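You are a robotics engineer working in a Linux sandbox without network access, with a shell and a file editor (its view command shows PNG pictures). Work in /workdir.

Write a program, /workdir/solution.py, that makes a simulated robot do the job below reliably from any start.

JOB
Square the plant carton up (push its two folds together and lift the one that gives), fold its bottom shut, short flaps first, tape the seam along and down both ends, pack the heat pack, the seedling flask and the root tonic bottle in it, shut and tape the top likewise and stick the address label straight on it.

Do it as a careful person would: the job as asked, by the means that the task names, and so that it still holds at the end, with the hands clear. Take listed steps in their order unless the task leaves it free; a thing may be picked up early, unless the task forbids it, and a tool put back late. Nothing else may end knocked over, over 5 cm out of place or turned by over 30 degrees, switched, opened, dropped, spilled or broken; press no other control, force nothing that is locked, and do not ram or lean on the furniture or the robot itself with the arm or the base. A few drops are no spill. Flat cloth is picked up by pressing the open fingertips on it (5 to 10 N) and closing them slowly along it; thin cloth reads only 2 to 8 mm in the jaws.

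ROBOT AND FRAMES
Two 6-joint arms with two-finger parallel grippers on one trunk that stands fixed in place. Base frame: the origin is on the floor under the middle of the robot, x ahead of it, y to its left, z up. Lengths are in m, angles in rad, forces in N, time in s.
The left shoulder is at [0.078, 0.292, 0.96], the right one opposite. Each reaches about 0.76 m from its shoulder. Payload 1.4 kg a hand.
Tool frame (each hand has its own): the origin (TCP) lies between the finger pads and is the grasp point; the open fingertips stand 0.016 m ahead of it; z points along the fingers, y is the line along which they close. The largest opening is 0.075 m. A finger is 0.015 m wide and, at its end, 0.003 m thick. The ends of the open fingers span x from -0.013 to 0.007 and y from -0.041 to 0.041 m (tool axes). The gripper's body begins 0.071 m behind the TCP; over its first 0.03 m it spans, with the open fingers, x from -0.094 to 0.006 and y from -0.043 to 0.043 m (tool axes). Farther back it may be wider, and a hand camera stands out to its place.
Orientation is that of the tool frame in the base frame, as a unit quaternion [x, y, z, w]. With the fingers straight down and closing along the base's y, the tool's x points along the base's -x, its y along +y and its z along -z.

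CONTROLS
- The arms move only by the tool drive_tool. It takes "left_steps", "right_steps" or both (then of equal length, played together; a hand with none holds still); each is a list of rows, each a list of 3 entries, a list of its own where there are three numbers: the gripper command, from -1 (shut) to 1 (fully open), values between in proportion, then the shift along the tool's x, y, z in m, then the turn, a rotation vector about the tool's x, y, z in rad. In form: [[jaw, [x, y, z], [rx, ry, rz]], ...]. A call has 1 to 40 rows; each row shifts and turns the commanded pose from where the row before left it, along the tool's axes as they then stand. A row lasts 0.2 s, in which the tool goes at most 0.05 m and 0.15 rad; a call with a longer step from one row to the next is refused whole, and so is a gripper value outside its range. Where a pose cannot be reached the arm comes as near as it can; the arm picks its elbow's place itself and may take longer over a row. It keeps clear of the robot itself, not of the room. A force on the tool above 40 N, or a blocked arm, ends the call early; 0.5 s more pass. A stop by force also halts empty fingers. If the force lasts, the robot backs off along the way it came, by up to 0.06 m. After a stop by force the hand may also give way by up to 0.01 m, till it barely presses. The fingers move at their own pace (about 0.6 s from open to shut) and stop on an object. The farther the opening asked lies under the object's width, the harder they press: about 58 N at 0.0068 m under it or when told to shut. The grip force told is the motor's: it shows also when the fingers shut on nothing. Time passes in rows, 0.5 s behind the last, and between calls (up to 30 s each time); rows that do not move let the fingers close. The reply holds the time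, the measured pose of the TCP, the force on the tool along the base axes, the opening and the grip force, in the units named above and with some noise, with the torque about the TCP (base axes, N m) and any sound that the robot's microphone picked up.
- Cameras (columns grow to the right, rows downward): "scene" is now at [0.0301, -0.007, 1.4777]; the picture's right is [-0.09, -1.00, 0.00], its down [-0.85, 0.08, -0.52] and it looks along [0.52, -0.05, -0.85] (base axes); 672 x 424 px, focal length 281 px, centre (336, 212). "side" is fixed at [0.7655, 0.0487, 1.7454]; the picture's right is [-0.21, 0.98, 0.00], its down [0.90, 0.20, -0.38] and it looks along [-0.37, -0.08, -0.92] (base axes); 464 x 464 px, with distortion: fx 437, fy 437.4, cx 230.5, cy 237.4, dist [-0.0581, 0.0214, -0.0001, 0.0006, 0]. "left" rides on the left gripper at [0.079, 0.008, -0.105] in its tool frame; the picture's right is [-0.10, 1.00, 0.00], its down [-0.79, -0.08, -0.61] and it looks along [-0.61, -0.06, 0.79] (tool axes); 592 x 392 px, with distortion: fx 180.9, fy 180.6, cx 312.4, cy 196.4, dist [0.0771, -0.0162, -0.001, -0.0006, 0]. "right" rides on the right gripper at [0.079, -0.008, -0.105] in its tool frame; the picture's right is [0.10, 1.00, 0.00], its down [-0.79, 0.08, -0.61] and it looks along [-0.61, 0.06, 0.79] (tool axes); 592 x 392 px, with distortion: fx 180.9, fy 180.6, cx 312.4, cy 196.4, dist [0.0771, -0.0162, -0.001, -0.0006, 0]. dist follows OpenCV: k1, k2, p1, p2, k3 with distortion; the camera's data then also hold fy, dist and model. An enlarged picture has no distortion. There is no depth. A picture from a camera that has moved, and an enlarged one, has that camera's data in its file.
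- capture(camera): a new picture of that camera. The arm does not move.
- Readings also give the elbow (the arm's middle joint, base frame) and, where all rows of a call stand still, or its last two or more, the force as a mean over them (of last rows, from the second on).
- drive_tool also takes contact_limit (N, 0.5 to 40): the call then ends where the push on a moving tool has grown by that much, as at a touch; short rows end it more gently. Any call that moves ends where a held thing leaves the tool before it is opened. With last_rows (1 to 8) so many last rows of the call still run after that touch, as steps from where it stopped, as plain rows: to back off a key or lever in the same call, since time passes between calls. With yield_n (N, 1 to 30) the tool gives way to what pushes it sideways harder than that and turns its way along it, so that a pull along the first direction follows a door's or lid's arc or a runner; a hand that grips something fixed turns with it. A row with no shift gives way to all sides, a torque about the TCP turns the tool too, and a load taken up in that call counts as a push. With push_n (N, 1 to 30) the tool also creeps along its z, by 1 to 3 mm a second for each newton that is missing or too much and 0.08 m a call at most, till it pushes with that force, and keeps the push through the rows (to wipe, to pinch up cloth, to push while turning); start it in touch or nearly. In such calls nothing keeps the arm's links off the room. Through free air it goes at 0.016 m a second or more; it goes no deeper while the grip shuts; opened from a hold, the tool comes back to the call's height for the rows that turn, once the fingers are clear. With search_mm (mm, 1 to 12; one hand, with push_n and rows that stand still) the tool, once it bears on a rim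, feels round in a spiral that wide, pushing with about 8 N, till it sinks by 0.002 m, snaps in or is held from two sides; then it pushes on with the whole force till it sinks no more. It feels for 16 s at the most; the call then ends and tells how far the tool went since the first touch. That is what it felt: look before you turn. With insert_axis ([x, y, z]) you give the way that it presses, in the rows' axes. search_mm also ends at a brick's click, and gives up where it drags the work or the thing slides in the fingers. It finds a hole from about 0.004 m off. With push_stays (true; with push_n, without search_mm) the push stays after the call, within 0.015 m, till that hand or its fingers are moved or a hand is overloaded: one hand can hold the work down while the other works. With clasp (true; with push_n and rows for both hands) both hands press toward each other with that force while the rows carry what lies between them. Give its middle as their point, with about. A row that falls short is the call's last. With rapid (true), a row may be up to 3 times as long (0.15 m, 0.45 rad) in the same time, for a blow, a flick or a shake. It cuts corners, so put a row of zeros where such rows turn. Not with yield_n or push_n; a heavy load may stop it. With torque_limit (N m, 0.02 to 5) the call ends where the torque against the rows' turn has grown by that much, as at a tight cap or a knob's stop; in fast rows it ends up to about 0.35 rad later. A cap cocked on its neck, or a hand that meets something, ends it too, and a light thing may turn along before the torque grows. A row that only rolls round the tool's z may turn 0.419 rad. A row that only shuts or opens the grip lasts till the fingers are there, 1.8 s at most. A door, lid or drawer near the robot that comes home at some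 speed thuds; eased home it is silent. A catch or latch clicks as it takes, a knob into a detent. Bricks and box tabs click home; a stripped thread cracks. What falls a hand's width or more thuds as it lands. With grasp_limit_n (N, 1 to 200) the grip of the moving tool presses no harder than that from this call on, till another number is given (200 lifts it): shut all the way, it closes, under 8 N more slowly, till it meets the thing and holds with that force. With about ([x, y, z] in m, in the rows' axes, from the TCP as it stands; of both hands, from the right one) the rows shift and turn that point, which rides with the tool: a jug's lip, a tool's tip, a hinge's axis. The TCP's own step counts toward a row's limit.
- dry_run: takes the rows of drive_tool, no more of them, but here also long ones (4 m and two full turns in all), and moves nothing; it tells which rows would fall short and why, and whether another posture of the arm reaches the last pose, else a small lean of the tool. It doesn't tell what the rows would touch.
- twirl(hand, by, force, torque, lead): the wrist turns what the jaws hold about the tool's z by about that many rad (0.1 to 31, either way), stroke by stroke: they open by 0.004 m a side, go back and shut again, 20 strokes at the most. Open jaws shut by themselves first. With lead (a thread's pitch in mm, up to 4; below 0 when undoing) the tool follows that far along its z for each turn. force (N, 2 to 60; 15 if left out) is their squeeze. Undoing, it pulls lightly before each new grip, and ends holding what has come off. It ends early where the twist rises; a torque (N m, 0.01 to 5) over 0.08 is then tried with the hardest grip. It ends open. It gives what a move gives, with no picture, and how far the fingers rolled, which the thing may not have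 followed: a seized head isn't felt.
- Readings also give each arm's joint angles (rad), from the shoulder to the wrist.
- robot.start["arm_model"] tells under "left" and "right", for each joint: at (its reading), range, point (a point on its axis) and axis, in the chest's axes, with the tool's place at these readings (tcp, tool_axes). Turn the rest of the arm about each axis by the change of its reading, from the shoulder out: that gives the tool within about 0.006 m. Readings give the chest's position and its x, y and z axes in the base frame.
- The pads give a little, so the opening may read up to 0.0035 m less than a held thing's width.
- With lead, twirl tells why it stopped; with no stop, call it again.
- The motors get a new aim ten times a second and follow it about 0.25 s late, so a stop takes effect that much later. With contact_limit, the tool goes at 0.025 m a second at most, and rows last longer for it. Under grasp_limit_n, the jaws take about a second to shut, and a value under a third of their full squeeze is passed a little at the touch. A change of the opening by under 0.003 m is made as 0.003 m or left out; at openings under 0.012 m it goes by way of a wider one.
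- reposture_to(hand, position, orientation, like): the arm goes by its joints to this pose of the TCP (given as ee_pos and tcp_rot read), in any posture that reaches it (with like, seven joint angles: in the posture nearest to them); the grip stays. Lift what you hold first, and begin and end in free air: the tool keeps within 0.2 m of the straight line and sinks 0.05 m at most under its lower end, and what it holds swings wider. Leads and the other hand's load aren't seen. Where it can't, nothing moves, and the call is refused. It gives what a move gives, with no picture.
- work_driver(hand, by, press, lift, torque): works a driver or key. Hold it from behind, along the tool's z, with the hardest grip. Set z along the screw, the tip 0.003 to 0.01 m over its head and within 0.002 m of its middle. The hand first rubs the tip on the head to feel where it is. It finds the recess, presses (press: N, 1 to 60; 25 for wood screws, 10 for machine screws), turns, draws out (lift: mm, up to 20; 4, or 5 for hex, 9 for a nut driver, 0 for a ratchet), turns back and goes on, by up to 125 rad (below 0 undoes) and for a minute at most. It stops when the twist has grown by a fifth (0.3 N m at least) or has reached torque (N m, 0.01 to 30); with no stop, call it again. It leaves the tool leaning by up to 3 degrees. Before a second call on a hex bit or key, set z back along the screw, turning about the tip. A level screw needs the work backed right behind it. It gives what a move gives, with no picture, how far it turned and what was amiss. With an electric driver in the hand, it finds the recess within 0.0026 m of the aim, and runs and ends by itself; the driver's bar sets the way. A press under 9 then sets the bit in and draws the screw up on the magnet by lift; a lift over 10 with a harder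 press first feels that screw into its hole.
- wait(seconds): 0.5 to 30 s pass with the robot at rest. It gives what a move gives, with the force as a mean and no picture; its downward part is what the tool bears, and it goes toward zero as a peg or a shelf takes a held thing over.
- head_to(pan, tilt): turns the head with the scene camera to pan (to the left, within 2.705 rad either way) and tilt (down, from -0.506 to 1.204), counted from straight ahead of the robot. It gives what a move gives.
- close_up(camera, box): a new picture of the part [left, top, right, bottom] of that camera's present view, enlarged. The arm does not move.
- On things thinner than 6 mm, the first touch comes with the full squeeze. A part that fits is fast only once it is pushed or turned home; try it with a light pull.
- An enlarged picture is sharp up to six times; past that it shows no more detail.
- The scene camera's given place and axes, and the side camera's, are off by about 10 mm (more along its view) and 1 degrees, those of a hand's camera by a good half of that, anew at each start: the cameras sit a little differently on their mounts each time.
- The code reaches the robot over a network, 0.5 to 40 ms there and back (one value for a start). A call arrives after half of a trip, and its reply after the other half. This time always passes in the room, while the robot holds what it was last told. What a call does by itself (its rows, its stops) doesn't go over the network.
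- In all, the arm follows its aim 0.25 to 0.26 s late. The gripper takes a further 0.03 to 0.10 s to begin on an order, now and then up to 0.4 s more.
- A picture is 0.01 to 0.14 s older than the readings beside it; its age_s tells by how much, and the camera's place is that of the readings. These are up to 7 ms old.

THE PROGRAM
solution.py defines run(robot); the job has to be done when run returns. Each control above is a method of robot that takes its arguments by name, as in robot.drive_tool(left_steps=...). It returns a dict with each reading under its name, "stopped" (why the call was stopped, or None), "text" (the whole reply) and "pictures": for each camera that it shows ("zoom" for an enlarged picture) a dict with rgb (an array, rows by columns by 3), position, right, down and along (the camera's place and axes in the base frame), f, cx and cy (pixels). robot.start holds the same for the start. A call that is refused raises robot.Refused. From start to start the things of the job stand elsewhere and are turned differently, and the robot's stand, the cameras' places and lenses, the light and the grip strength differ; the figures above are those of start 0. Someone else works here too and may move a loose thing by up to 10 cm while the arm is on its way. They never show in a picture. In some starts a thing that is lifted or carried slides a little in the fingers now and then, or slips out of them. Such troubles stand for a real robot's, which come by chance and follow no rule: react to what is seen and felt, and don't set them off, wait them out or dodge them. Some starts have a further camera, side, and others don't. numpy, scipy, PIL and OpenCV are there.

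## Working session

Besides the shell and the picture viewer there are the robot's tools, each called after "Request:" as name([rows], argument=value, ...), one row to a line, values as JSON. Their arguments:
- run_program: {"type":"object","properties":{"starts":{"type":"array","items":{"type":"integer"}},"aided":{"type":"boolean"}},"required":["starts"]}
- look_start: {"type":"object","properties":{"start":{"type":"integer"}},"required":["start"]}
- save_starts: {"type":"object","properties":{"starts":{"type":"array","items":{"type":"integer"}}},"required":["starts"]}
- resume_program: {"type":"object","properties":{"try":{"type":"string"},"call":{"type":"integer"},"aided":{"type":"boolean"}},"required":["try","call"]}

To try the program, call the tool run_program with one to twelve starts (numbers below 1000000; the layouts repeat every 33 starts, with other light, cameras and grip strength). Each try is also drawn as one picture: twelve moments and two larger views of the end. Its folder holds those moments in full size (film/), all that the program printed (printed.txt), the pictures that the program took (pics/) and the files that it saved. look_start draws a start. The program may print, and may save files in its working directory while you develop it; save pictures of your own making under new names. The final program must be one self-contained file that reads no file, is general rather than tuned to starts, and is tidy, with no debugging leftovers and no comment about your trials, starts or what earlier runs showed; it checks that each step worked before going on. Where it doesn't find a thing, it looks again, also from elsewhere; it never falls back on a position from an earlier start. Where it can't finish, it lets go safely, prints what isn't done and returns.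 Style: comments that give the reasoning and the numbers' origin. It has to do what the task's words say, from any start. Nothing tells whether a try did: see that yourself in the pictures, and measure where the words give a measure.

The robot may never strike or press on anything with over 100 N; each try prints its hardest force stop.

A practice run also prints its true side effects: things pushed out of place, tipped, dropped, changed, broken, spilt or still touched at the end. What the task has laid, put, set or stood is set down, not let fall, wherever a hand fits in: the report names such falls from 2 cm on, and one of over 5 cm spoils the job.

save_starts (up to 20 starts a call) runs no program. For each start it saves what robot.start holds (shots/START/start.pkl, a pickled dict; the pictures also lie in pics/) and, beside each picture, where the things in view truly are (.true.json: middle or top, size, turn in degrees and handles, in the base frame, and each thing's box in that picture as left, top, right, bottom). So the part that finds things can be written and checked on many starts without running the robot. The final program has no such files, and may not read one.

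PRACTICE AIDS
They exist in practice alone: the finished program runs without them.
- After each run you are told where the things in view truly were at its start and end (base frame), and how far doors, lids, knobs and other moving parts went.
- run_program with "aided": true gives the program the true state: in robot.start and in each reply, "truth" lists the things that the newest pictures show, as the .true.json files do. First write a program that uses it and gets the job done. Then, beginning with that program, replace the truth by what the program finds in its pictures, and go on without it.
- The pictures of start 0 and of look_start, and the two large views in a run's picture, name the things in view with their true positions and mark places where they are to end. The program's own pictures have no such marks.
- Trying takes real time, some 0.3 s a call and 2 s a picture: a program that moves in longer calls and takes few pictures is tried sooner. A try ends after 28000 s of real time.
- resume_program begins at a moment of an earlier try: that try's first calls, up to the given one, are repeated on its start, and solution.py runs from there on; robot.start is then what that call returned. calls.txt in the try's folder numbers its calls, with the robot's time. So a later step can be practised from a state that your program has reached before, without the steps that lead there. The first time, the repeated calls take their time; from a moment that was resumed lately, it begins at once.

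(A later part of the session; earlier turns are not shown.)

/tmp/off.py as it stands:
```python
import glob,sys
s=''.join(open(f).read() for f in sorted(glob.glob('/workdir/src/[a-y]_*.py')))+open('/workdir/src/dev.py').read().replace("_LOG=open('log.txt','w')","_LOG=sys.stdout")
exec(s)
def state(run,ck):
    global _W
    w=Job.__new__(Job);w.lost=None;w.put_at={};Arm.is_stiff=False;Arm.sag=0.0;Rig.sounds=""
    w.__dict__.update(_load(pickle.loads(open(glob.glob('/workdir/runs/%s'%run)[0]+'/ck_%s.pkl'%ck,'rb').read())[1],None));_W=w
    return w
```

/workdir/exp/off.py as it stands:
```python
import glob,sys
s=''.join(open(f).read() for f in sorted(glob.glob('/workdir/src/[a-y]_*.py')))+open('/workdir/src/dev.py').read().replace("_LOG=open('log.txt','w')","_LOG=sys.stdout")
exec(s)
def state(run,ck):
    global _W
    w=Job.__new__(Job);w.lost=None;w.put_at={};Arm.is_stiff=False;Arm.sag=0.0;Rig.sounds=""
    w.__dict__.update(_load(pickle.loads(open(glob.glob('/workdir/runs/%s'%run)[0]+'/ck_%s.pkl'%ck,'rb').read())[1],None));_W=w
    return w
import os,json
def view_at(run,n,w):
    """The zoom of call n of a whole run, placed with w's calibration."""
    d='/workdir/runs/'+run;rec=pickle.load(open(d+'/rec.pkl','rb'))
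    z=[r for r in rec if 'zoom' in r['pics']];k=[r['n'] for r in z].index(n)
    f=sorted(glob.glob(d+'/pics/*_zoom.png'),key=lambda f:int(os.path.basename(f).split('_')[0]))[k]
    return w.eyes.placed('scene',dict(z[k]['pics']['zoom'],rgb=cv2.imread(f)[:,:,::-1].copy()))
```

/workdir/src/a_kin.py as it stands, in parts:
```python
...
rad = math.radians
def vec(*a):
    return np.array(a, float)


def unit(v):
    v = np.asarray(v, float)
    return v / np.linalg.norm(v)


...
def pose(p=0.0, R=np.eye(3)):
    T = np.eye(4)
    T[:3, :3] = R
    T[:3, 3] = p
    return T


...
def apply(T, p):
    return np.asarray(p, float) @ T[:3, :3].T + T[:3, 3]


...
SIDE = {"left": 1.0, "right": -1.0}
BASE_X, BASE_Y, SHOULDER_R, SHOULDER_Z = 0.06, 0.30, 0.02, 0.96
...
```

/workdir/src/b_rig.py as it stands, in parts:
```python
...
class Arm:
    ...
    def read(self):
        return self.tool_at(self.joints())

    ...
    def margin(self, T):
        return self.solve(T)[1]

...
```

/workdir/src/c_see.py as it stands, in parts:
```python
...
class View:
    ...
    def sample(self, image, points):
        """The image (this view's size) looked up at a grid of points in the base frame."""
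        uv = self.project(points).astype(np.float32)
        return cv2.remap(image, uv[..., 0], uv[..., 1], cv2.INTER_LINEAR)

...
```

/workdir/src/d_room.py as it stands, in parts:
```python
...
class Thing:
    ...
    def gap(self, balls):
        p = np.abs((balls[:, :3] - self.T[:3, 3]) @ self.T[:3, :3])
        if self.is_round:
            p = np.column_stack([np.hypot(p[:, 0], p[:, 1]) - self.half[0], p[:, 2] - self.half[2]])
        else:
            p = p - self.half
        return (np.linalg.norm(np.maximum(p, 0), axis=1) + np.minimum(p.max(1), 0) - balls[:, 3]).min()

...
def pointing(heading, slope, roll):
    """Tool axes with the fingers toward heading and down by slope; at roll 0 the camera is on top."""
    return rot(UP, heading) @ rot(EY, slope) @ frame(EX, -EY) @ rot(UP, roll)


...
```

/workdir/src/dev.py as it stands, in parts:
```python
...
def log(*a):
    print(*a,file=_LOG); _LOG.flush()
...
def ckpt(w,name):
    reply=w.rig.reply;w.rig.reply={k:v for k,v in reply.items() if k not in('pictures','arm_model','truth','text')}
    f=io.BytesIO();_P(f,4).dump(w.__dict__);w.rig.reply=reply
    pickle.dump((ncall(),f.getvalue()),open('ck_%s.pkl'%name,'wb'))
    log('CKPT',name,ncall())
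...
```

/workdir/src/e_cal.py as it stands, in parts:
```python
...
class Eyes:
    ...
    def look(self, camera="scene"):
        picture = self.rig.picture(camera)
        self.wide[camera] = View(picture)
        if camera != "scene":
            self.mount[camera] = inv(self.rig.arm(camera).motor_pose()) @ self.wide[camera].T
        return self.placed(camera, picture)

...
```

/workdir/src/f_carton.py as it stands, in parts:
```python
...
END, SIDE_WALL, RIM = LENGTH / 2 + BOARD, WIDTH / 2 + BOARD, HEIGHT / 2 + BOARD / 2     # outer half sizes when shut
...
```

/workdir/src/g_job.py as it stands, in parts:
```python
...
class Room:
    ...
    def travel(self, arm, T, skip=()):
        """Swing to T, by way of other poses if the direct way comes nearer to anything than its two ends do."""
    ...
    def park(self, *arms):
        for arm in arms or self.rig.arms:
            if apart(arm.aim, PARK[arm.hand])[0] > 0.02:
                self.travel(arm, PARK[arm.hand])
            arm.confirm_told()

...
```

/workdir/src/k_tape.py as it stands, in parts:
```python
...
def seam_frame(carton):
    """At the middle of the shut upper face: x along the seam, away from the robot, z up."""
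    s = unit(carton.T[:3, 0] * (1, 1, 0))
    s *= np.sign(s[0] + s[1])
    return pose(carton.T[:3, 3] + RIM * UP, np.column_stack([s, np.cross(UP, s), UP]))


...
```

```bash
cd /workdir && ./dg 174 && for d in runs/174_*; do cat $d/printed.txt | head -3; done; ./ends 174
```

```text
start332: 
   S1 [157] MISHAP the jaws missed the bottle
   S2  !! call 240 drive_tool row 4 (left hand): the force on the tool passe | [240] MISHAP row 4 (left hand): the force on the tool passed its limit

start333: 
   S10  !! call 527 drive_tool row 1 (left hand): the held thing left the too | [527] MISHAP row 1 (left hand): the held thing left the tool; the comm

start334: 
start335: 
   S4  !! call 272 drive_tool row 3 (right hand): the held thing left the to

start336: 
start337: 
start338: 
start339: 
start340: 
   S1  !! call 113 drive_tool row 3 (left hand): the held thing left the too | [113] MISHAP row 3 (left hand): the held thing left the tool; the comm |  !! call 139 drive_tool row 3 (left hand): the held thing left the too | [139] MISHAP row 3 (left hand): the held thing left the tool; the comm
   S4  !! call 345 drive_tool row 3 (right hand): the held thing left the to |  !! call 346 drive_tool row 1 (left hand): the held thing left the too+
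   S13  !! call 670 drive_tool row 3 (left hand): the held thing left the too

start341: 
start342: 
   S1  !! call 109 drive_tool row 4 (left hand): the held thing left the too | [109] MISHAP row 4 (left hand): the held thing left the tool; the comm

start343: 
```

View /tmp/a.png

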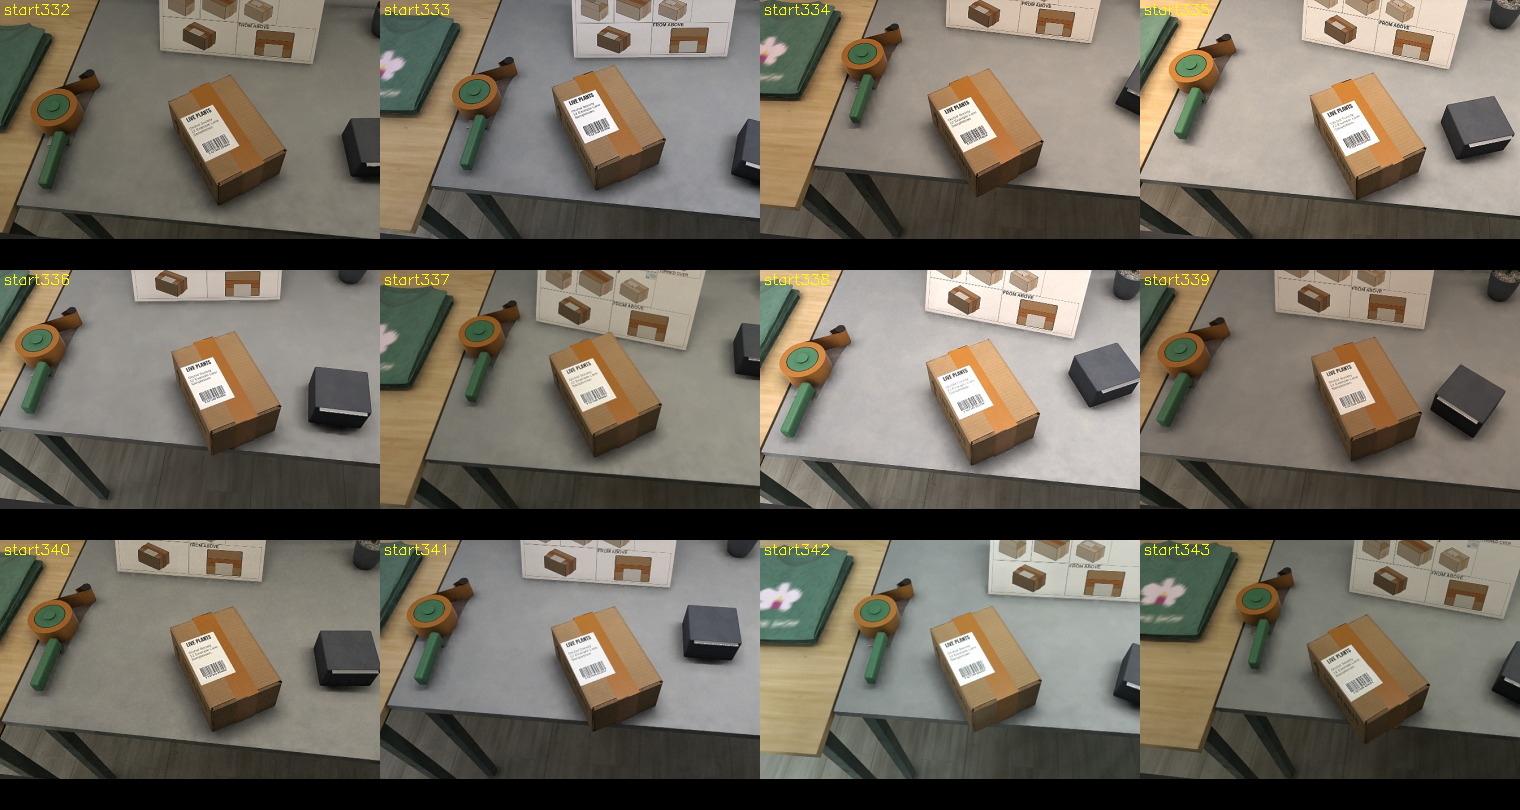

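```bash
cd /workdir && grep -B9 -A7 "MISHAP" runs/174_start332/log.txt | cut -c1-170; echo ----; grep -B7 -A7 "MISHAP the jaws" runs/173_start330/log.txt | cut -c1-150; ./rc 174 332 236 240 left
```

```text
[141] see flask scene [0.3134 0.4316] -1.1500318587708165 share 1.00 moved 0.0001
[142] see heat pack scene [0.548  0.4257] 15.22670896203654 share 0.97 moved 0.0066
[142] fetch bottle 0.008391566180713277
[142] spot bottle [0.392 0.431] 0.015
[145] see bottle left [0.632  0.1667] 14.96160220040831 share 0.81 moved 0.0036
[151] fallen? bottle [0.6689 0.1596] score 1.14 share 0.27
[151] last look bottle 0.776595744680851 0.0007933517602015996
[152] close in [-0.0008  0.0008 -0.0013]
[157] pick bottle 0.0223 0.038
[157] MISHAP the jaws missed the bottle
[164] carton False [0.3826 0.0582 0.7461] 2.0 [61905] fill 0.951 off 0.0000
[165] fallen? bottle [0.6536 0.1648] score 1.81 share 0.61
[165] see bottle scene [0.6368 0.1602] 2.4301199377937346 share 0.80 moved 0.0081
[166] see label scene [ 0.4137 -0.3005] 6.1064378349578705 share 1.00 moved 0.0000
[167] see flask scene [0.3134 0.4316] -1.516068629390828 share 1.00 moved 0.0000
[168] see heat pack scene [0.548  0.4257] 15.284959578127875 share 0.98 moved 0.0000
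[168] room 0.03811470227358253 0.42788529772641765
--
[205] carton False [0.3833 0.0563 0.7461] 2.0 [36122] fill 0.997 off 0.0019
[208] behind [array([ 0.0041, -0.0029,  0.    ]), array([0.0041, 0.0015, 0.    ])]
[215] flat [ 0.4997  0.0366 -0.0069] [0.505  0.0391 0.05  ]
[218] carton False [0.4972 0.0385 0.7461] 2.0 [52870] fill 0.992 off 0.0044
[230] at edge [-0.1369 -0.0021  0.0063]
[231] entered [-0.1255 -0.0025  0.0078]
[234] hooked [-0.1067 -0.0045  0.0559]
[239] in [-0.1234 -0.0008  0.0111]
  !! call 240 drive_tool stopped in row 4 (left hand): the force on the tool passed its limit at 40 N (the readings are from after the stop); the commanded pose is now th
[240] MISHAP stopped in row 4 (left hand): the force on the tool passed its limit at 40 N (the readings are from after the stop); the commanded pose is now the mea
[252] carton False [0.5066 0.0385 0.7461] 2.0 [73823] fill 0.950 off 0.0069
[253] see label scene [ 0.4137 -0.3005] 6.112843447233867 share 1.00 moved 0.0000
[254] see flask scene [0.3135 0.4316] -1.1644025042772903 share 1.00 moved 0.0001
[255] see heat pack scene [0.5479 0.4257] 15.316305737617222 share 0.98 moved 0.0000
[256] see bottle scene [0.3898 0.4298] 9.713629744952458 share 0.83 moved 0.0002
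[258] flat [ 0.5057  0.0383 -0.0087] [0.5057 0.0383 0.05  ]
[261] carton False [0.5019 0.0403 0.7461] 2.0 [54752] fill 0.992 off 0.0056
----
[94] fetch flask 0.0085
[94] spot flask [0.328 0.379] 0.015
[96] see flask left [0.3482 0.2402] -3.636352966176077 share 0.88 moved 0.0037
[98] fallen? flask [0.3956 0.2819] score 0.77 share 0.27
[98] last look flask 0.6521739130434783 0.05633254499670278
[99] close in [-0.0024  0.0002 -0.0011]
[102] pick flask 0.0 0.053
[102] MISHAP the jaws missed the flask
[109] carton False [ 0.4037 -0.0292  0.7461] 2.0 [65096] fill 0.953 off 0.0006
[110] see heat pack scene [0.6281 0.235 ] 23.362301608274624 share 0.83 moved 0.0000
[111] see flask scene [0.4145 0.3081] -1.0203277147357372 share 1.00 moved 0.0949
[112] see bottle scene [0.442  0.2204] 1.0775218450149073 share 0.81 moved 0.0000
[113] see label scene [ 0.4121 -0.3078] -19.474976044899734 share 1.00 moved 0.0000
[113] room 0.03823415954123984 0.3757658404587603
[113] fetch heat pack 0.008447353454725885
236 drive_ 4 aim [0.349 0.033 0.76 ] told [0.332 0.036 0.777] read [0.336 0.029 0.767] q [ 1.15  0.78  2.03 -0.03  2.48 -0.35] F [-1.  4.  3.] op 0.000 
237 drive_ 1 aim [0.349 0.033 0.76 ] told [0.335 0.026 0.763] read [0.332 0.029 0.762] q [ 1.15  0.78  2.03 -0.01  2.45 -0.35] F [1. 3. 1.] op 0.000 
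238 drive_ 1 aim [0.349 0.033 0.76 ] told [0.33  0.028 0.759] read [0.334 0.029 0.764] q [ 1.15  0.78  2.02 -0.01  2.46 -0.35] F [ 0. -0.  1.] op 0.000 
239 drive_ 9 aim [0.372 0.032 0.758] told [0.334 0.026 0.763] read [0.348 0.028 0.763] q [ 1.12  0.8   2.   -0.04  2.45 -0.43] F [-8.  5.  5.] op 0.000 
240 drive_ 4 aim [0.37  0.032 0.755] told [0.359 0.026 0.76 ] read [0.345 0.025 0.754] q [ 1.12  0.82  2.   -0.05  2.43 -0.41] F [-2. -1.  1.] op 0.000 stopped in row 4 (left hand): the force 
```

```bash
cd /workdir && sed -n '/def pin/,/def /p;' src/h_square.py | head -90; grep -n "def " src/h_square.py; grep -h "\] in \[" runs/17[34]_*/log.txt | awk '{print $0}' | cut -d' ' -f3- | head -60 | paste - - - | cut -c1-120
```

```text
    def pin_lower_layer(self, R):
        """Slip the left fingertips in between the two layers and press the lower one on the table.

        Without that the stiff creases keep the carton flat, and it would rise as one with the lifted fold.
        The tips grip too well to wedge their way in. So they first hook the upper flap and bend it up as
        far as it goes, by 20 degrees, of which it keeps 7: a gap that they pass freely.
        """
        left, right = self.rig.arms
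        C, nearer = self.carton.as_flat(), 0.0      # than it looks, the edge is to the left hand's readings
        X = C[:3, 0]
        left.jaw, right.jaw = SHUT, OPEN
        left.push_at, right.push_at = UPPER_EDGE, TIP_MIDDLE

        def tips(depth, z):
17:def rest_angle(bent):
22:def lifting_pose(C, angle, lean, pitch, off=0.0, x=-0.11):
37:    def flat_goal(self, now):
44:        def gaps(place):
49:        def cost(goal):
61:    def slide_flat(self, goal):
87:    def lay_flat_carton(self):
100:    def plan_lift(self, C, beside):
110:    def entry_axes(self, C):
126:    def pin_lower_layer(self, R):
139:        def tips(depth, z):
189:    def open_carton(self):
205:    def bend_walls(self, C, lift, start, end):
222:    def plan_overbend(self, carton):
237:    def overbend(self):
251:    def square_up(self):
[-0.1229 -0.0011  0.0074]	[-0.1238 -0.0017  0.0104]	[-0.1202 -0.0002  0.0096]
[-0.1234  0.0002  0.0073]	[-0.1204  0.0006  0.0062]	[-0.1224 -0.0005  0.007 ]
[-0.1213 -0.0009  0.0088]	[-0.1209  0.0009  0.0108]	[-0.1212 -0.0005  0.0077]
[-0.1222  0.0002  0.008 ]	[-0.12   -0.0019  0.0079]	[-0.1204 -0.0025  0.0068]
[-0.1234 -0.0008  0.0111]	[-0.1197 -0.0004  0.0071]	[-0.1164 -0.001   0.0093]
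[-0.117   0.0009  0.0091]	[-0.1198 -0.0019  0.0075]	[-0.1198 -0.0004  0.0102]
[-0.1188 -0.0006  0.0101]	[-0.1194  0.0015  0.0073]	[-0.1184  0.0007  0.0073]
[-0.1217  0.0008  0.0054]	[-0.1182 -0.0002  0.0078]	[-0.1173 -0.0003  0.0092]
[-0.1209 -0.0018  0.0078]		
```

```bash
cd /workdir && sed -n '139,204p;251,268p' src/h_square.py; grep -h -A3 "\] in \[" runs/17[34]_*/log.txt | grep -v "\] in \[" | grep -iE "pin|press" | cut -d' ' -f2- | paste - - - | cut -c1-150; sed -n '/\[261\]/,/CKPT 3/p' runs/174_start332/log.txt | cut -c1-120 | head -14
```

```text
        def tips(depth, z):
            return tip_pose(apply(C, (depth - nearer - FLAT_HALF[0], 0, z)), R, UPPER_EDGE)

        steady = max((tip_pose(apply(C, (0.0, -0.02, FLAT_TOP)), rot(UP, heading) @ rot(EY, -lean) @ frame(-UP, EY))
                      for heading in (1.3, 1.1, 0.9) for lean in (0.55, 0.7)),
                     key=lambda T: min(right.margin(shifted(T, 0.05 * UP)), 0.15))
        self.travel(left, tips(-0.006, 0.05))
        self.travel(right, shifted(steady, 0.05 * UP))
        self.check_carton()
        right.move(steady, step=0.02)
        right.move(steady, push=-17 * UP - 3 * X)
        for _ in range(3):
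            for z, step in ((0.012, 0.015), (0.0055, 0.003)):
                left.move(tips(-0.006, z), step=step)
                left.settle(0.0007)
            note("at edge", apply(inv(C) @ left.read(), UPPER_EDGE))
            if apply(inv(C) @ left.read(), UPPER_EDGE)[2] < 0.0078:
                break
            nearer += 0.005         # the tips stand on the flap
            left.restart()
            left.move(tips(-0.001, 0.025), tips(-0.006, 0.025))
        left.move(tips(0.003, 0.0055), step=0.002, push=3 * X)
        note("entered", apply(inv(C) @ left.read(), UPPER_EDGE))
        left.move(tips(0.005, 0.012), step=0.003, push=4 * X + 3.5 * UP)
        for z in (0.04, 0.044, 0.048, 0.052):
            left.move(tips(0.011, z), step=0.003, push=left.push)
            if apply(left.read(), UPPER_EDGE)[2] > TABLE + 0.034:
                break
        self.rig.call("wait", seconds=3)
        note("hooked", apply(inv(C) @ left.read(), UPPER_EDGE))
        if DEBUG: DEBUG("hooked")
        left.move(tips(-0.004, 0.03), step=0.004)
        left.move(tips(-0.006, 0.013), step=0.005)
        left.settle(0.001)
        left.move(tips(0.006, 0.012), tips(0.017, 0.011), step=0.003)
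        note("in", apply(inv(C) @ left.read(), UPPER_EDGE))
        left.push_at = LOWER_EDGE
        left.move(tips(0.015, 0.008), step=0.001, push=-PIN * UP + X)
        right.move(right.aim)
        right.move_by(0.05 * UP)
        self.park(right)
        view = self.eyes.close(corners(C, FLAT_HALF), margin=0.1)
        seen = flat_pose(*fit_flat(view, vec(*C[:2, 3], yaw_of(C)), ~covered(view, self.hiding(), 0.015)))
        self.set_carton(lying(seen, FLAT_ANGLE))
        x, _, z = apply(inv(seen) @ left.read(), LOWER_EDGE)
        note("pinned depth %.4f z %.4f" % (x + nearer + FLAT_HALF[0], z), apart(C, seen))
        if DEBUG: DEBUG("pinned")
        if x + nearer + FLAT_HALF[0] < 0.001 or z > 0.004:      # pressed hard, the tips read 6 mm lower than they are
            raise Mishap("the fingertips did not get into the carton")

    def open_carton(self):
        """Lift the right fold, pressing it toward the left one, and bend the walls up."""
        (left, right), C = self.rig.arms, self.carton.as_flat()
        room, lift = self.plan_lift(C, self.balls(left))
        note("lift", room, lift)
        if room < -0.005:
            raise Mishap("the right hand finds no room at the fold")
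        right.push_at = OUTER_TIP
        beside = lifting_pose(C, 0.0, *lift, 0.01)
        self.travel(right, shifted(beside, 0.09 * UP))
        right.move(shifted(beside, 0.01 * UP))
        right.settle()
        right.move(beside, step=0.004)
        right.move(lifting_pose(C, 0.0, *lift), step=0.003, push=6 * C[:3, 1])
        self.bend_walls(C, lift, 0.0, rad(97))

    def square_up(self):
        for _ in range(5):
            if self.carton.angle > rad(25):
                break
            self.lay_flat_carton()
            self.pin_lower_layer(self.entry_axes(self.carton.as_flat()))
            self.open_carton()
            self.park(self.rig.right, self.rig.left)
            self.see_carton(shear=True)
        else:
            raise Mishap("the carton does not open")
        for _ in range(5):
            self.overbend()
            self.park(self.rig.right, self.rig.left)
            self.see_carton(shear=True)
            if self.carton.angle > rad(86):
                return
        raise Mishap("the carton does not stay square")
pinned depth 0.0015 z -0.0033 (np.float64(0.0010803729021719788), np.float64(0.0011043597006043515))	pinned depth 0.0014 z -0.0003 (np.float64(0.00013
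pinned depth 0.0013 z -0.0042 (np.float64(0.0010516809426224715), np.float64(0.0031937054453096904))	pinned depth 0.0038 z -0.0045 (np.float64(0.00129
pinned depth 0.0015 z -0.0016 (np.float64(0.002444694996988651), np.float64(0.0029354678509365727))	pinned depth 0.0018 z 0.0009 (np.float64(0.0031379
pinned depth 0.0026 z -0.0017 (np.float64(0.0010511749503471816), np.float64(0.0003128556781378749))	pinned depth 0.0060 z -0.0043 (np.float64(0.00094
pinned depth 0.0045 z -0.0055 (np.float64(0.0003709225286194198), np.float64(0.0009004458525184172))	pinned depth 0.0083 z -0.0032 (np.float64(0.00046
pinned depth 0.0058 z -0.0016 (np.float64(0.000560481107719328), np.float64(0.0039854219394933185))	pinned depth 0.0052 z 0.0017 (np.float64(0.0014966
pinned depth 0.0040 z -0.0048 (np.float64(0.0008730930889827598), np.float64(0.0018330892224811953))	pinned depth 0.0043 z -0.0041 (np.float64(0.00227
pinned depth 0.0072 z -0.0032 (np.float64(0.00032586834803802574), np.float64(0.0017287693432762182))	pinned depth 0.0079 z -0.0040 (np.float64(0.0002
[261] carton False [0.5019 0.0403 0.7461] 2.0 [54752] fill 0.992 off 0.0056
[273] at edge [-0.1367  0.003   0.0048]
[274] entered [-0.1249  0.0001  0.0061]
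[278] hooked [-0.1197  0.0014  0.0363]
[285] in [-0.1197 -0.0004  0.0071]
[290] pinned depth 0.0045 z -0.0055 (np.float64(0.0003709225286194198), np.float64(0.0009004458525184172))
[290] lift 0.008 (np.float64(0.6108652381980153), 0.2)
[304] carton False [0.5071 0.0646 0.7994] 48.17052785511129 [60499, 60467] fill 0.948 off 0.0045
[304] overbend [0.5071 0.0646] 0 4 0.0034999999999999476
[304] carry 29 17 0.01170076678756802
[304] carry 1 21 0.0012664810111030402
[304] carry 13 13 0.015
[304] with room 0.015 0.017 None
[318] carton False [0.5082 0.1206 0.8185] 90.71090654301827 [46953, 46950] fill 0.938 off 0.0076
```

```bash
cd /workdir && cat exp/all.py && grep -n -A14 "def snap" src/dev.py && grep -n -A6 "^def pointing\|^def tip_pose" src/*.py && cat src/z_run.py
```

```text
def main(w):
    global DEBUG
    DEBUG=lambda tag: (snap(w.rig,tag,(0.46,0.15,0.8),0.3,('scene',)),tt(w)) if tag=='mishap' else tgun(w) if tag=='grip' else tt(w) if tag in('hooked','pinned','bent') else (snap(w.rig,tag,w.rig.left.aim[:3,3],0.1,('scene',)),tt(w)) if tag in('nudge','nudged') else (snap(w.rig,tag,w.rig.right.aim[:3,3],0.1,('scene','right')),tt(w)) if tag=='hover' else None
    if not hasattr(w,'next'):
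        w.prepare();w.next=0;tt(w);ckpt(w,'0')
    steps=w.steps()
    while w.next<min(len(steps),LAST):
        log('=====',w.next,steps[w.next][0],'cpu %.0f'%_time.process_time())
        try: w.do(*steps[w.next][1:]);w.next+=1
        finally: snap(w.rig,'step%d'%w.next,(0.46,0.12,0.8),0.27,('scene',));tt(w)
        ckpt(w,str(w.next))
def tgun(w):
    if not aided(w): return
    t=truth(w.rig).get('green tape gun')
    log('   G',t and {k:t[k] for k in t if k in('centre','handles','yaw','tilt')},'tool',w.rig.left.read()[:3,3])
LAST=99
41:def snap(rig,name,p=(0.42,0.03,0.82),half=0.22,cams=('scene','side')):
42-    ims=[]
43-    for cam in cams:
44-        try:
45-            if cam in HANDS: im=rig.picture(cam)['rgb']
46-            else: im=zoom_at(rig,cam,p,half)['rgb']
47-        except Exception as e:
48-            log('snap',cam,e); continue
49-        ims.append(cv2.resize(im,(im.shape[1]*424//im.shape[0],424),interpolation=cv2.INTER_AREA))
50-    im=np.hstack(ims)[:,:,::-1].copy()
51-    cv2.putText(im,name+' [%d]'%ncall(),(5,18),0,0.6,(0,255,255),2)
52-    cv2.imwrite('s_%03d_%s.png'%(ncall(),name),im)
53-def note(*a): log('[%d]'%ncall(),*a)
54-_FT=find_thing;_NV=[0]
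55-def find_thing(view,name,region,is_down=False):
src/d_room.py:86:def tip_pose(point, R, at=(0.002, 0.0, TIP)):
src/d_room.py-87-    """The tool pose with axes R whose point at (the shut fingertips, unless given) lies at point."""
src/d_room.py-88-    return pose(point - R @ np.asarray(at, float), R)
src/d_room.py-89-
src/d_room.py-90-
src/d_room.py:91:def pointing(heading, slope, roll):
src/d_room.py-92-    """Tool axes with the fingers toward heading and down by slope; at roll 0 the camera is on top."""
src/d_room.py-93-    return rot(UP, heading) @ rot(EY, slope) @ frame(EX, -EY) @ rot(UP, roll)
src/d_room.py-94-
src/d_room.py-95-
src/d_room.py-96-def lean_in(arm, T, point=None):
src/d_room.py-97-    """T, tipped about point, or its own origin, toward the arm's shoulder by as little as brings it well within reach."""


def run(robot):
    job = Job(robot)
    steps = job.steps()
    try:
        job.prepare()
        while steps:
            job.do(*steps[0][1:])
            del steps[0]
    except Exception as error:      # whatever went wrong, the hands must not stay where they are
        print("Stopped, as %s. Not done: %s." % (error, "; ".join(name for name, _, _ in steps)))
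        job.give_up()
```

```bash
cd /workdir && cat > exp/far.py <<'E'
def far_pose(w):
    S=seam_frame(w.carton);P=apply(S,(END,0,-0.055));n=S[:3,0];best=(-1,None,None)
    for arm in w.rig.arms:
        for out,side,z,slope,roll in product((0.05,0.09,0.13),(-0.12,-0.06,0,0.06,0.12),(0.0,0.04),(90,75,60),range(0,360,30)):
            p=apply(S,(END+out,side,z))
            T=pose(p,pointing(math.atan2(p[1]-SIDE[arm.hand]*BASE_Y,p[0]-BASE_X),rad(slope),rad(roll)))
            c=apply(T,(0.079,0,-0.105));d=unit(P-c);a=T[:3,:3]@vec(-0.61,0,0.79)
            f=unit(T[:3,3]-c)
            sc=-d@n
            if d@a<0.7 or d@f>0.93 or sc<=best[0] or arm.margin(T)<0.08 or w.gap(arm,T,())<0.025: continue
            best=(sc,arm,T)
    return best,P
def far_look(w):
    try:
        (sc,arm,T),P=far_pose(w)
        w.travel(arm,T);v=w.eyes.look(arm.hand);S=seam_frame(w.carton)
        ys,zs=np.meshgrid(np.linspace(-0.09,0.09,360),np.linspace(0.01,-0.125,270))
        G=apply(S,np.stack([np.full(ys.size,END),ys.ravel(),zs.ravel()],1)).reshape(270,360,3)
        cv2.imwrite('far.png',np.clip(v.sample(v.rgb.astype(np.float32),G),0,255).astype(np.uint8)[:,:,::-1])
        w.park(arm)
    except Exception as e: log('far look',repr(e))
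E
cat > /tmp/t4.py <<'E'
exec(open('/workdir/exp/off.py').read());exec(open('/workdir/exp/far.py').read())
import time
for r in ('174_start332','174_start337','174_start343'):
    w=state(r,20);t=time.time();(sc,arm,T),P=far_pose(w);print(sc,arm and arm.hand,T is not None and T[:3,3],time.time()-t)
E
python3 /tmp/t4.py; python3 - <<'E'
s=open('/workdir/exp/all.py').read()
open('/workdir/exp/allf.py','w').write(open('/workdir/exp/far.py').read()+s.replace("        ckpt(w,str(w.next))\n","        ckpt(w,str(w.next))\n    far_look(w)\n"))
E
```

```text
0.6158089103115129 left [0.5929 0.2257 0.8545] 0.23374485969543457
0.5111599582826982 left [0.608  0.2767 0.8545] 0.21150875091552734
0.631622857399549 left [0.5768 0.237  0.8545] 0.23074126243591309
```

```bash
cd /workdir && ./mk exp/allf.py
```

```text
(no output)
```

Request:
run_program(starts=[344,345,346,347,348,349,350,351,352,353,354,355])

```text
start 344: the program ran to its end; ended at 1302 s after 796 calls; force stops 0; side effects: none; picture: runs/175_start344/film.png
truly, at the start (base frame, m): plant carton middle [0.468, 0.205, 0.742], turned -88.0 degrees; heat pack middle [0.667, 0.394, 0.751], turned -163.0 degrees; plant carton inside top [0.419, 0.204, 0.818], turned -88.0 degrees; seedling flask middle [0.381, 0.397, 0.779], turned 99.0 degrees; root tonic bottle middle [0.457, 0.39, 0.781], turned 67.0 degrees; address label middle [0.653, -0.191, 0.815], turned -94.0 degrees; plant carton back bottom flap middle [0.379, 0.053, 0.751], turned to 0.0 degrees (shut 90.0, open 0.0); plant carton left bottom flap middle [0.377, 0.238, 0.748], turned to 0.0 degrees (shut 90.0, open 0.0); plant carton back wall middle [0.473, 0.056, 0.751], turned to 178.0 degrees (shut 90.0, open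 0.0); plant carton front bottom flap middle [0.375, 0.203, 0.742], turned to 0.0 degrees (shut 90.0, open 0.0); plant carton left wall middle [0.467, 0.24, 0.748], turned to 2.0 degrees (shut 90.0, open 0.0); green tape gun middle [0.552, 0.526, 0.769], turned 1.0 degrees; plant carton left top flap middle [0.557, 0.243, 0.748], turned to 0.0 degrees (shut 90.0, open 0.0); plant carton back top flap middle [0.567, 0.058, 0.751], turned to 0.0 degrees (shut 90.0, open 0.0); plant carton front top flap middle [0.562, 0.208, 0.742], turned to 0.0 degrees (shut 90.0, open 0.0)
truly, at the end (base frame, m): plant carton middle [0.492, -0.028, 0.797], turned -152.0 degrees; heat pack middle [0.396, 0.029, 0.758], turned 25.0 degrees; seedling flask middle [0.479, 0.008, 0.783], turned -104.0 degrees; root tonic bottle middle [0.455, 0.084, 0.784], turned -82.0 degrees; address label middle [0.442, 0.074, 0.855], turned -63.0 degrees; level float middle [0.458, -0.713, 0.789], turned -90.0 degrees; parts block middle [0.458, -0.67, 0.748], turned -90.0 degrees; level tube middle [0.458, -0.762, 0.78], turned -90.0 degrees; green tape gun middle [0.548, 0.529, 0.769], turned 1.0 degrees; pot deck middle [0.568, -0.445, 0.754], turned -2.0 degrees
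truly, parts that move: plant carton back bottom flap turns from 90 (shut) to 0 (open) degrees: 0 at the start, -23.3 to 90.4 on the way, 90 at the end; plant carton left bottom flap turns from 90 (shut) to 0 (open) degrees: 0 at the start, 0 to 155 on the way, 89.7 at the end; plant carton back wall turns from 90 (shut) to 0 (open) degrees: 178 at the start, 45 to 178 on the way, 88.5 at the end; plant carton front bottom flap turns from 90 (shut) to 0 (open) degrees: 0 at the start, -1.5 to 90.4 on the way, 90 at the end; plant carton left wall turns from 90 (shut) to 0 (open) degrees: 2 at the start, 2 to 135 on the way, 91.5 at the end; plant carton left top flap turns from 90 (shut) to 0 (open) degrees: 0 at the start, -1.4 to 154.9 on the way, 91.1 at the end; plant carton back top flap turns from 90 (shut) to 0 (open) degrees: 0 at the start, -0.9 to 90.4 on the way, 90.3 at the end; plant carton front top flap turns from 90 (shut) to 0 (open) degrees: 0 at the start, -1.9 to 90.4 on the way, 90.3 at the end

start 345: the program ran to its end; ended at 1322 s after 852 calls; force stops 0; side effects: none; picture: runs/175_start345/film.png
truly, at the start (base frame, m): heat pack middle [0.628, 0.305, 0.751], turned -3.0 degrees; plant carton inside top [0.476, 0.12, 0.818], turned -90.0 degrees; seedling flask middle [0.382, 0.297, 0.779], turned 171.0 degrees; root tonic bottle middle [0.531, 0.261, 0.781], turned -18.0 degrees; address label middle [0.563, -0.26, 0.815], turned -90.0 degrees; plant carton back bottom flap middle [0.432, -0.03, 0.751], turned to 0.0 degrees (shut 90.0, open 0.0); plant carton right bottom flap middle [0.436, -0.065, 0.744], turned to -0.0 degrees (shut 90.0, open 0.0); plant carton front bottom flap middle [0.432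, 0.12, 0.742], turned to 0.0 degrees (shut 90.0, open 0.0); plant carton left bottom flap middle [0.436, 0.155, 0.748], turned to 0.0 degrees (shut 90.0, open 0.0); plant carton back wall middle [0.526, -0.03, 0.751], turned to 178.0 degrees (shut 90.0, open 0.0); plant carton left wall middle [0.526, 0.155, 0.748], turned to 2.0 degrees (shut 90.0, open 0.0); plant carton back top flap middle [0.62, -0.03, 0.751], turned to 0.0 degrees (shut 90.0, open 0.0); green tape gun middle [0.557, 0.429, 0.769], turned 2.0 degrees; plant carton front top flap middle [0.62, 0.12, 0.742], turned to 0.0 degrees (shut 90.0, open 0.0)
truly, at the end (base frame, m): plant carton middle [0.492, -0.02, 0.797], turned -149.0 degrees; heat pack middle [0.388, 0.034, 0.758], turned -150.0 degrees; plant carton inside top [0.453, 0.046, 0.748], turned -149.0 degrees; seedling flask middle [0.467, 0.024, 0.783], turned -46.0 degrees; root tonic bottle middle [0.447, 0.091, 0.784], turned -137.0 degrees; address label middle [0.44, 0.08, 0.855], turned -60.0 degrees; parts block middle [0.458, -0.77, 0.748], turned -90.0 degrees; level float middle [0.458, -0.813, 0.789], turned -90.0 degrees; green tape gun middle [0.551, 0.425, 0.769], turned 2.0 degrees; pot deck middle [0.568, -0.545, 0.754], turned -2.0 degrees; level tube middle [0.458, -0.862, 0.78], turned -90.0 degrees
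truly, parts that move: plant carton back bottom flap turns from 90 (shut) to 0 (open) degrees: 0 at the start, -17.2 to 90.6 on the way, 90 at the end; plant carton right bottom flap turns from 90 (shut) to 0 (open) degrees: -0 at the start, -0.1 to 157.9 on the way, 89.7 at the end; plant carton front bottom flap turns from 90 (shut) to 0 (open) degrees: 0 at the start, -0.1 to 90.6 on the way, 90 at the end; plant carton left bottom flap turns from 90 (shut) to 0 (open) degrees: 0 at the start, -1 to 158.3 on the way, 90 at the end; plant carton back wall turns from 90 (shut) to 0 (open) degrees: 178 at the start, 45 to 178 on the way, 89.9 at the end; plant carton left wall turns from 90 (shut) to 0 (open) degrees: 2 at the start, 2 to 135 on the way, 90.1 at the end; plant carton back top flap turns from 90 (shut) to 0 (open) degrees: 0 at the start, -1.5 to 90.6 on the way, 90.5 at the end; plant carton front top flap turns from 90 (shut) to 0 (open) degrees: 0 at the start, -1.8 to 90.5 on the way, 90.5 at the end

start 346: the program ran to its end; ended at 1291 s after 836 calls; force stops 0; side effects: mo flask on the floor; mo flask was dropped, not set down; picture: runs/175_start346/film.png
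truly, at the start (base frame, m): heat pack middle [0.571, 0.357, 0.751], turned -161.0 degrees; plant carton inside top [0.358, 0.151, 0.818], turned -95.0 degrees; seedling flask middle [0.329, 0.319, 0.779], turned -82.0 degrees; root tonic bottle middle [0.602, 0.172, 0.781], turned -155.0 degrees; address label middle [0.463, -0.21, 0.815], turned -90.0 degrees; plant carton back bottom flap middle [0.301, 0.006, 0.751], turned to 0.0 degrees (shut 90.0, open 0.0); plant carton back wall middle [0.395, -0.002, 0.751], turned to 178.0 degrees (shut 90.0, open 0.0); plant carton left bottom flap middle [0.321, 0.19, 0.748], turned to 0.0 degrees (shut 90.0, open 0.0); plant carton front bottom flap middle [0.314, 0.155, 0.742], turned to 0.0 degrees (shut 90.0, open 0.0); plant carton back top flap middle [0.488, -0.01, 0.751], turned to 0.0 degrees (shut 90.0, open 0.0); plant carton left wall middle [0.41, 0.182, 0.748], turned to 2.0 degrees (shut 90.0, open 0.0); label feeder middle [0.489, -0.21, 0.777], turned -90.0 degrees; plant carton front top flap middle [0.501, 0.139, 0.742], turned to 0.0 degrees (shut 90.0, open 0.0); plant carton left top flap middle [0.5, 0.174, 0.748], turned to 0.0 degrees (shut 90.0, open 0.0); green tape gun middle [0.457, 0.479, 0.769], turned 2.0 degrees
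truly, at the end (base frame, m): plant carton middle [0.468, 0.075, 0.797], turned -35.0 degrees; heat pack middle [0.459, -0.037, 0.759], turned 145.0 degrees; plant carton inside top [0.424, 0.013, 0.748], turned -35.0 degrees; seedling flask middle [0.643, 0.151, 0.026], turned 75.0 degrees; root tonic bottle middle [0.371, 0.472, 0.781], turned -117.0 degrees; address label middle [0.463, -0.21, 0.815], turned -90.0 degrees; green tape gun middle [0.242, 0.711, 0.769], turned -20.0 degrees; parts block middle [0.358, -0.72, 0.748], turned -90.0 degrees; pot deck middle [0.468, -0.495, 0.754], turned -2.0 degrees; level tube middle [0.358, -0.812, 0.78], turned -90.0 degrees; watering trough middle [0.538, -0.74, 0.771], turned -90.0 degrees
truly, parts that move: plant carton back bottom flap turns from 90 (shut) to 0 (open) degrees: 0 at the start, -23.9 to 90.5 on the way, 90.4 at the end; plant carton back wall turns from 90 (shut) to 0 (open) degrees: 178 at the start, 45 to 178 on the way, 89.5 at the end; plant carton left bottom flap turns from 90 (shut) to 0 (open) degrees: 0 at the start, -0.2 to 159 on the way, 91.6 at the end; plant carton front bottom flap turns from 90 (shut) to 0 (open) degrees: 0 at the start, -0.8 to 90.5 on the way, 90.4 at the end; plant carton back top flap turns from 90 (shut) to 0 (open) degrees: 0 at the start, 0 to 3.1 on the way, 0.6 at the end; plant carton left wall turns from 90 (shut) to 0 (open) degrees: 2 at the start, 2 to 135 on the way, 90.5 at the end; plant carton front top flap turns from 90 (shut) to 0 (open) degrees: 0 at the start, -2 to 2.2 on the way, 0.8 at the end; plant carton left top flap turns from 90 (shut) to 0 (open) degrees: 0 at the start, 0 to 0.7 on the way, -0 at the end
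EXC <run_path>.Mishap: the flask is not to be seen

start 347: the program ran to its end; ended at 1319 s after 826 calls; force stops 0; side effects: none; picture: runs/175_start347/film.png
truly, at the start (base frame, m): plant carton middle [0.467, 0.049, 0.742], turned -86.0 degrees; heat pack middle [0.593, 0.217, 0.751], turned 60.0 degrees; plant carton inside top [0.418, 0.046, 0.818], turned -86.0 degrees; seedling flask middle [0.442, 0.234, 0.779], turned 173.0 degrees; root tonic bottle middle [0.711, 0.214, 0.781], turned 143.0 degrees; address label middle [0.585, -0.263, 0.815], turned -128.0 degrees; plant carton back bottom flap middle [0.383, -0.106, 0.751], turned to 0.0 degrees (shut 90.0, open 0.0); plant carton front bottom flap middle [0.374, 0.044, 0.742], turned to 0.0 degrees (shut 90.0, open 0.0); plant carton left bottom flap middle [0.375, 0.079, 0.748], turned to 0.0 degrees (shut 90.0, open 0.0); plant carton back wall middle [0.477, -0.1, 0.751], turned to 178.0 degrees (shut 90.0, open 0.0); plant carton left wall middle [0.465, 0.085, 0.748], turned to 2.0 degrees (shut 90.0, open 0.0); plant carton back top flap middle [0.57, -0.094, 0.751], turned to 0.0 degrees (shut 90.0, open 0.0); green tape gun middle [0.517, 0.37, 0.769], turned 1.0 degrees; plant carton front top flap middle [0.561, 0.055, 0.742], turned to 0.0 degrees (shut 90.0, open 0.0); plant carton left top flap middle [0.555, 0.09, 0.748], turned to 0.0 degrees (shut 90.0, open 0.0)
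truly, at the end (base frame, m): plant carton middle [0.488, -0.018, 0.797], turned -149.0 degrees; heat pack middle [0.391, 0.037, 0.758], turned -147.0 degrees; plant carton inside top [0.449, 0.048, 0.748], turned -149.0 degrees; seedling flask middle [0.47, 0.021, 0.783], turned -54.0 degrees; root tonic bottle middle [0.441, 0.086, 0.784], turned 109.0 degrees; address label middle [0.431, 0.078, 0.855], turned -60.0 degrees; pot deck middle [0.518, -0.595, 0.754], turned -2.0 degrees; parts block middle [0.408, -0.82, 0.748], turned -90.0 degrees; green tape gun middle [0.513, 0.368, 0.769], turned 2.0 degrees; level float middle [0.408, -0.863, 0.789], turned -90.0 degrees
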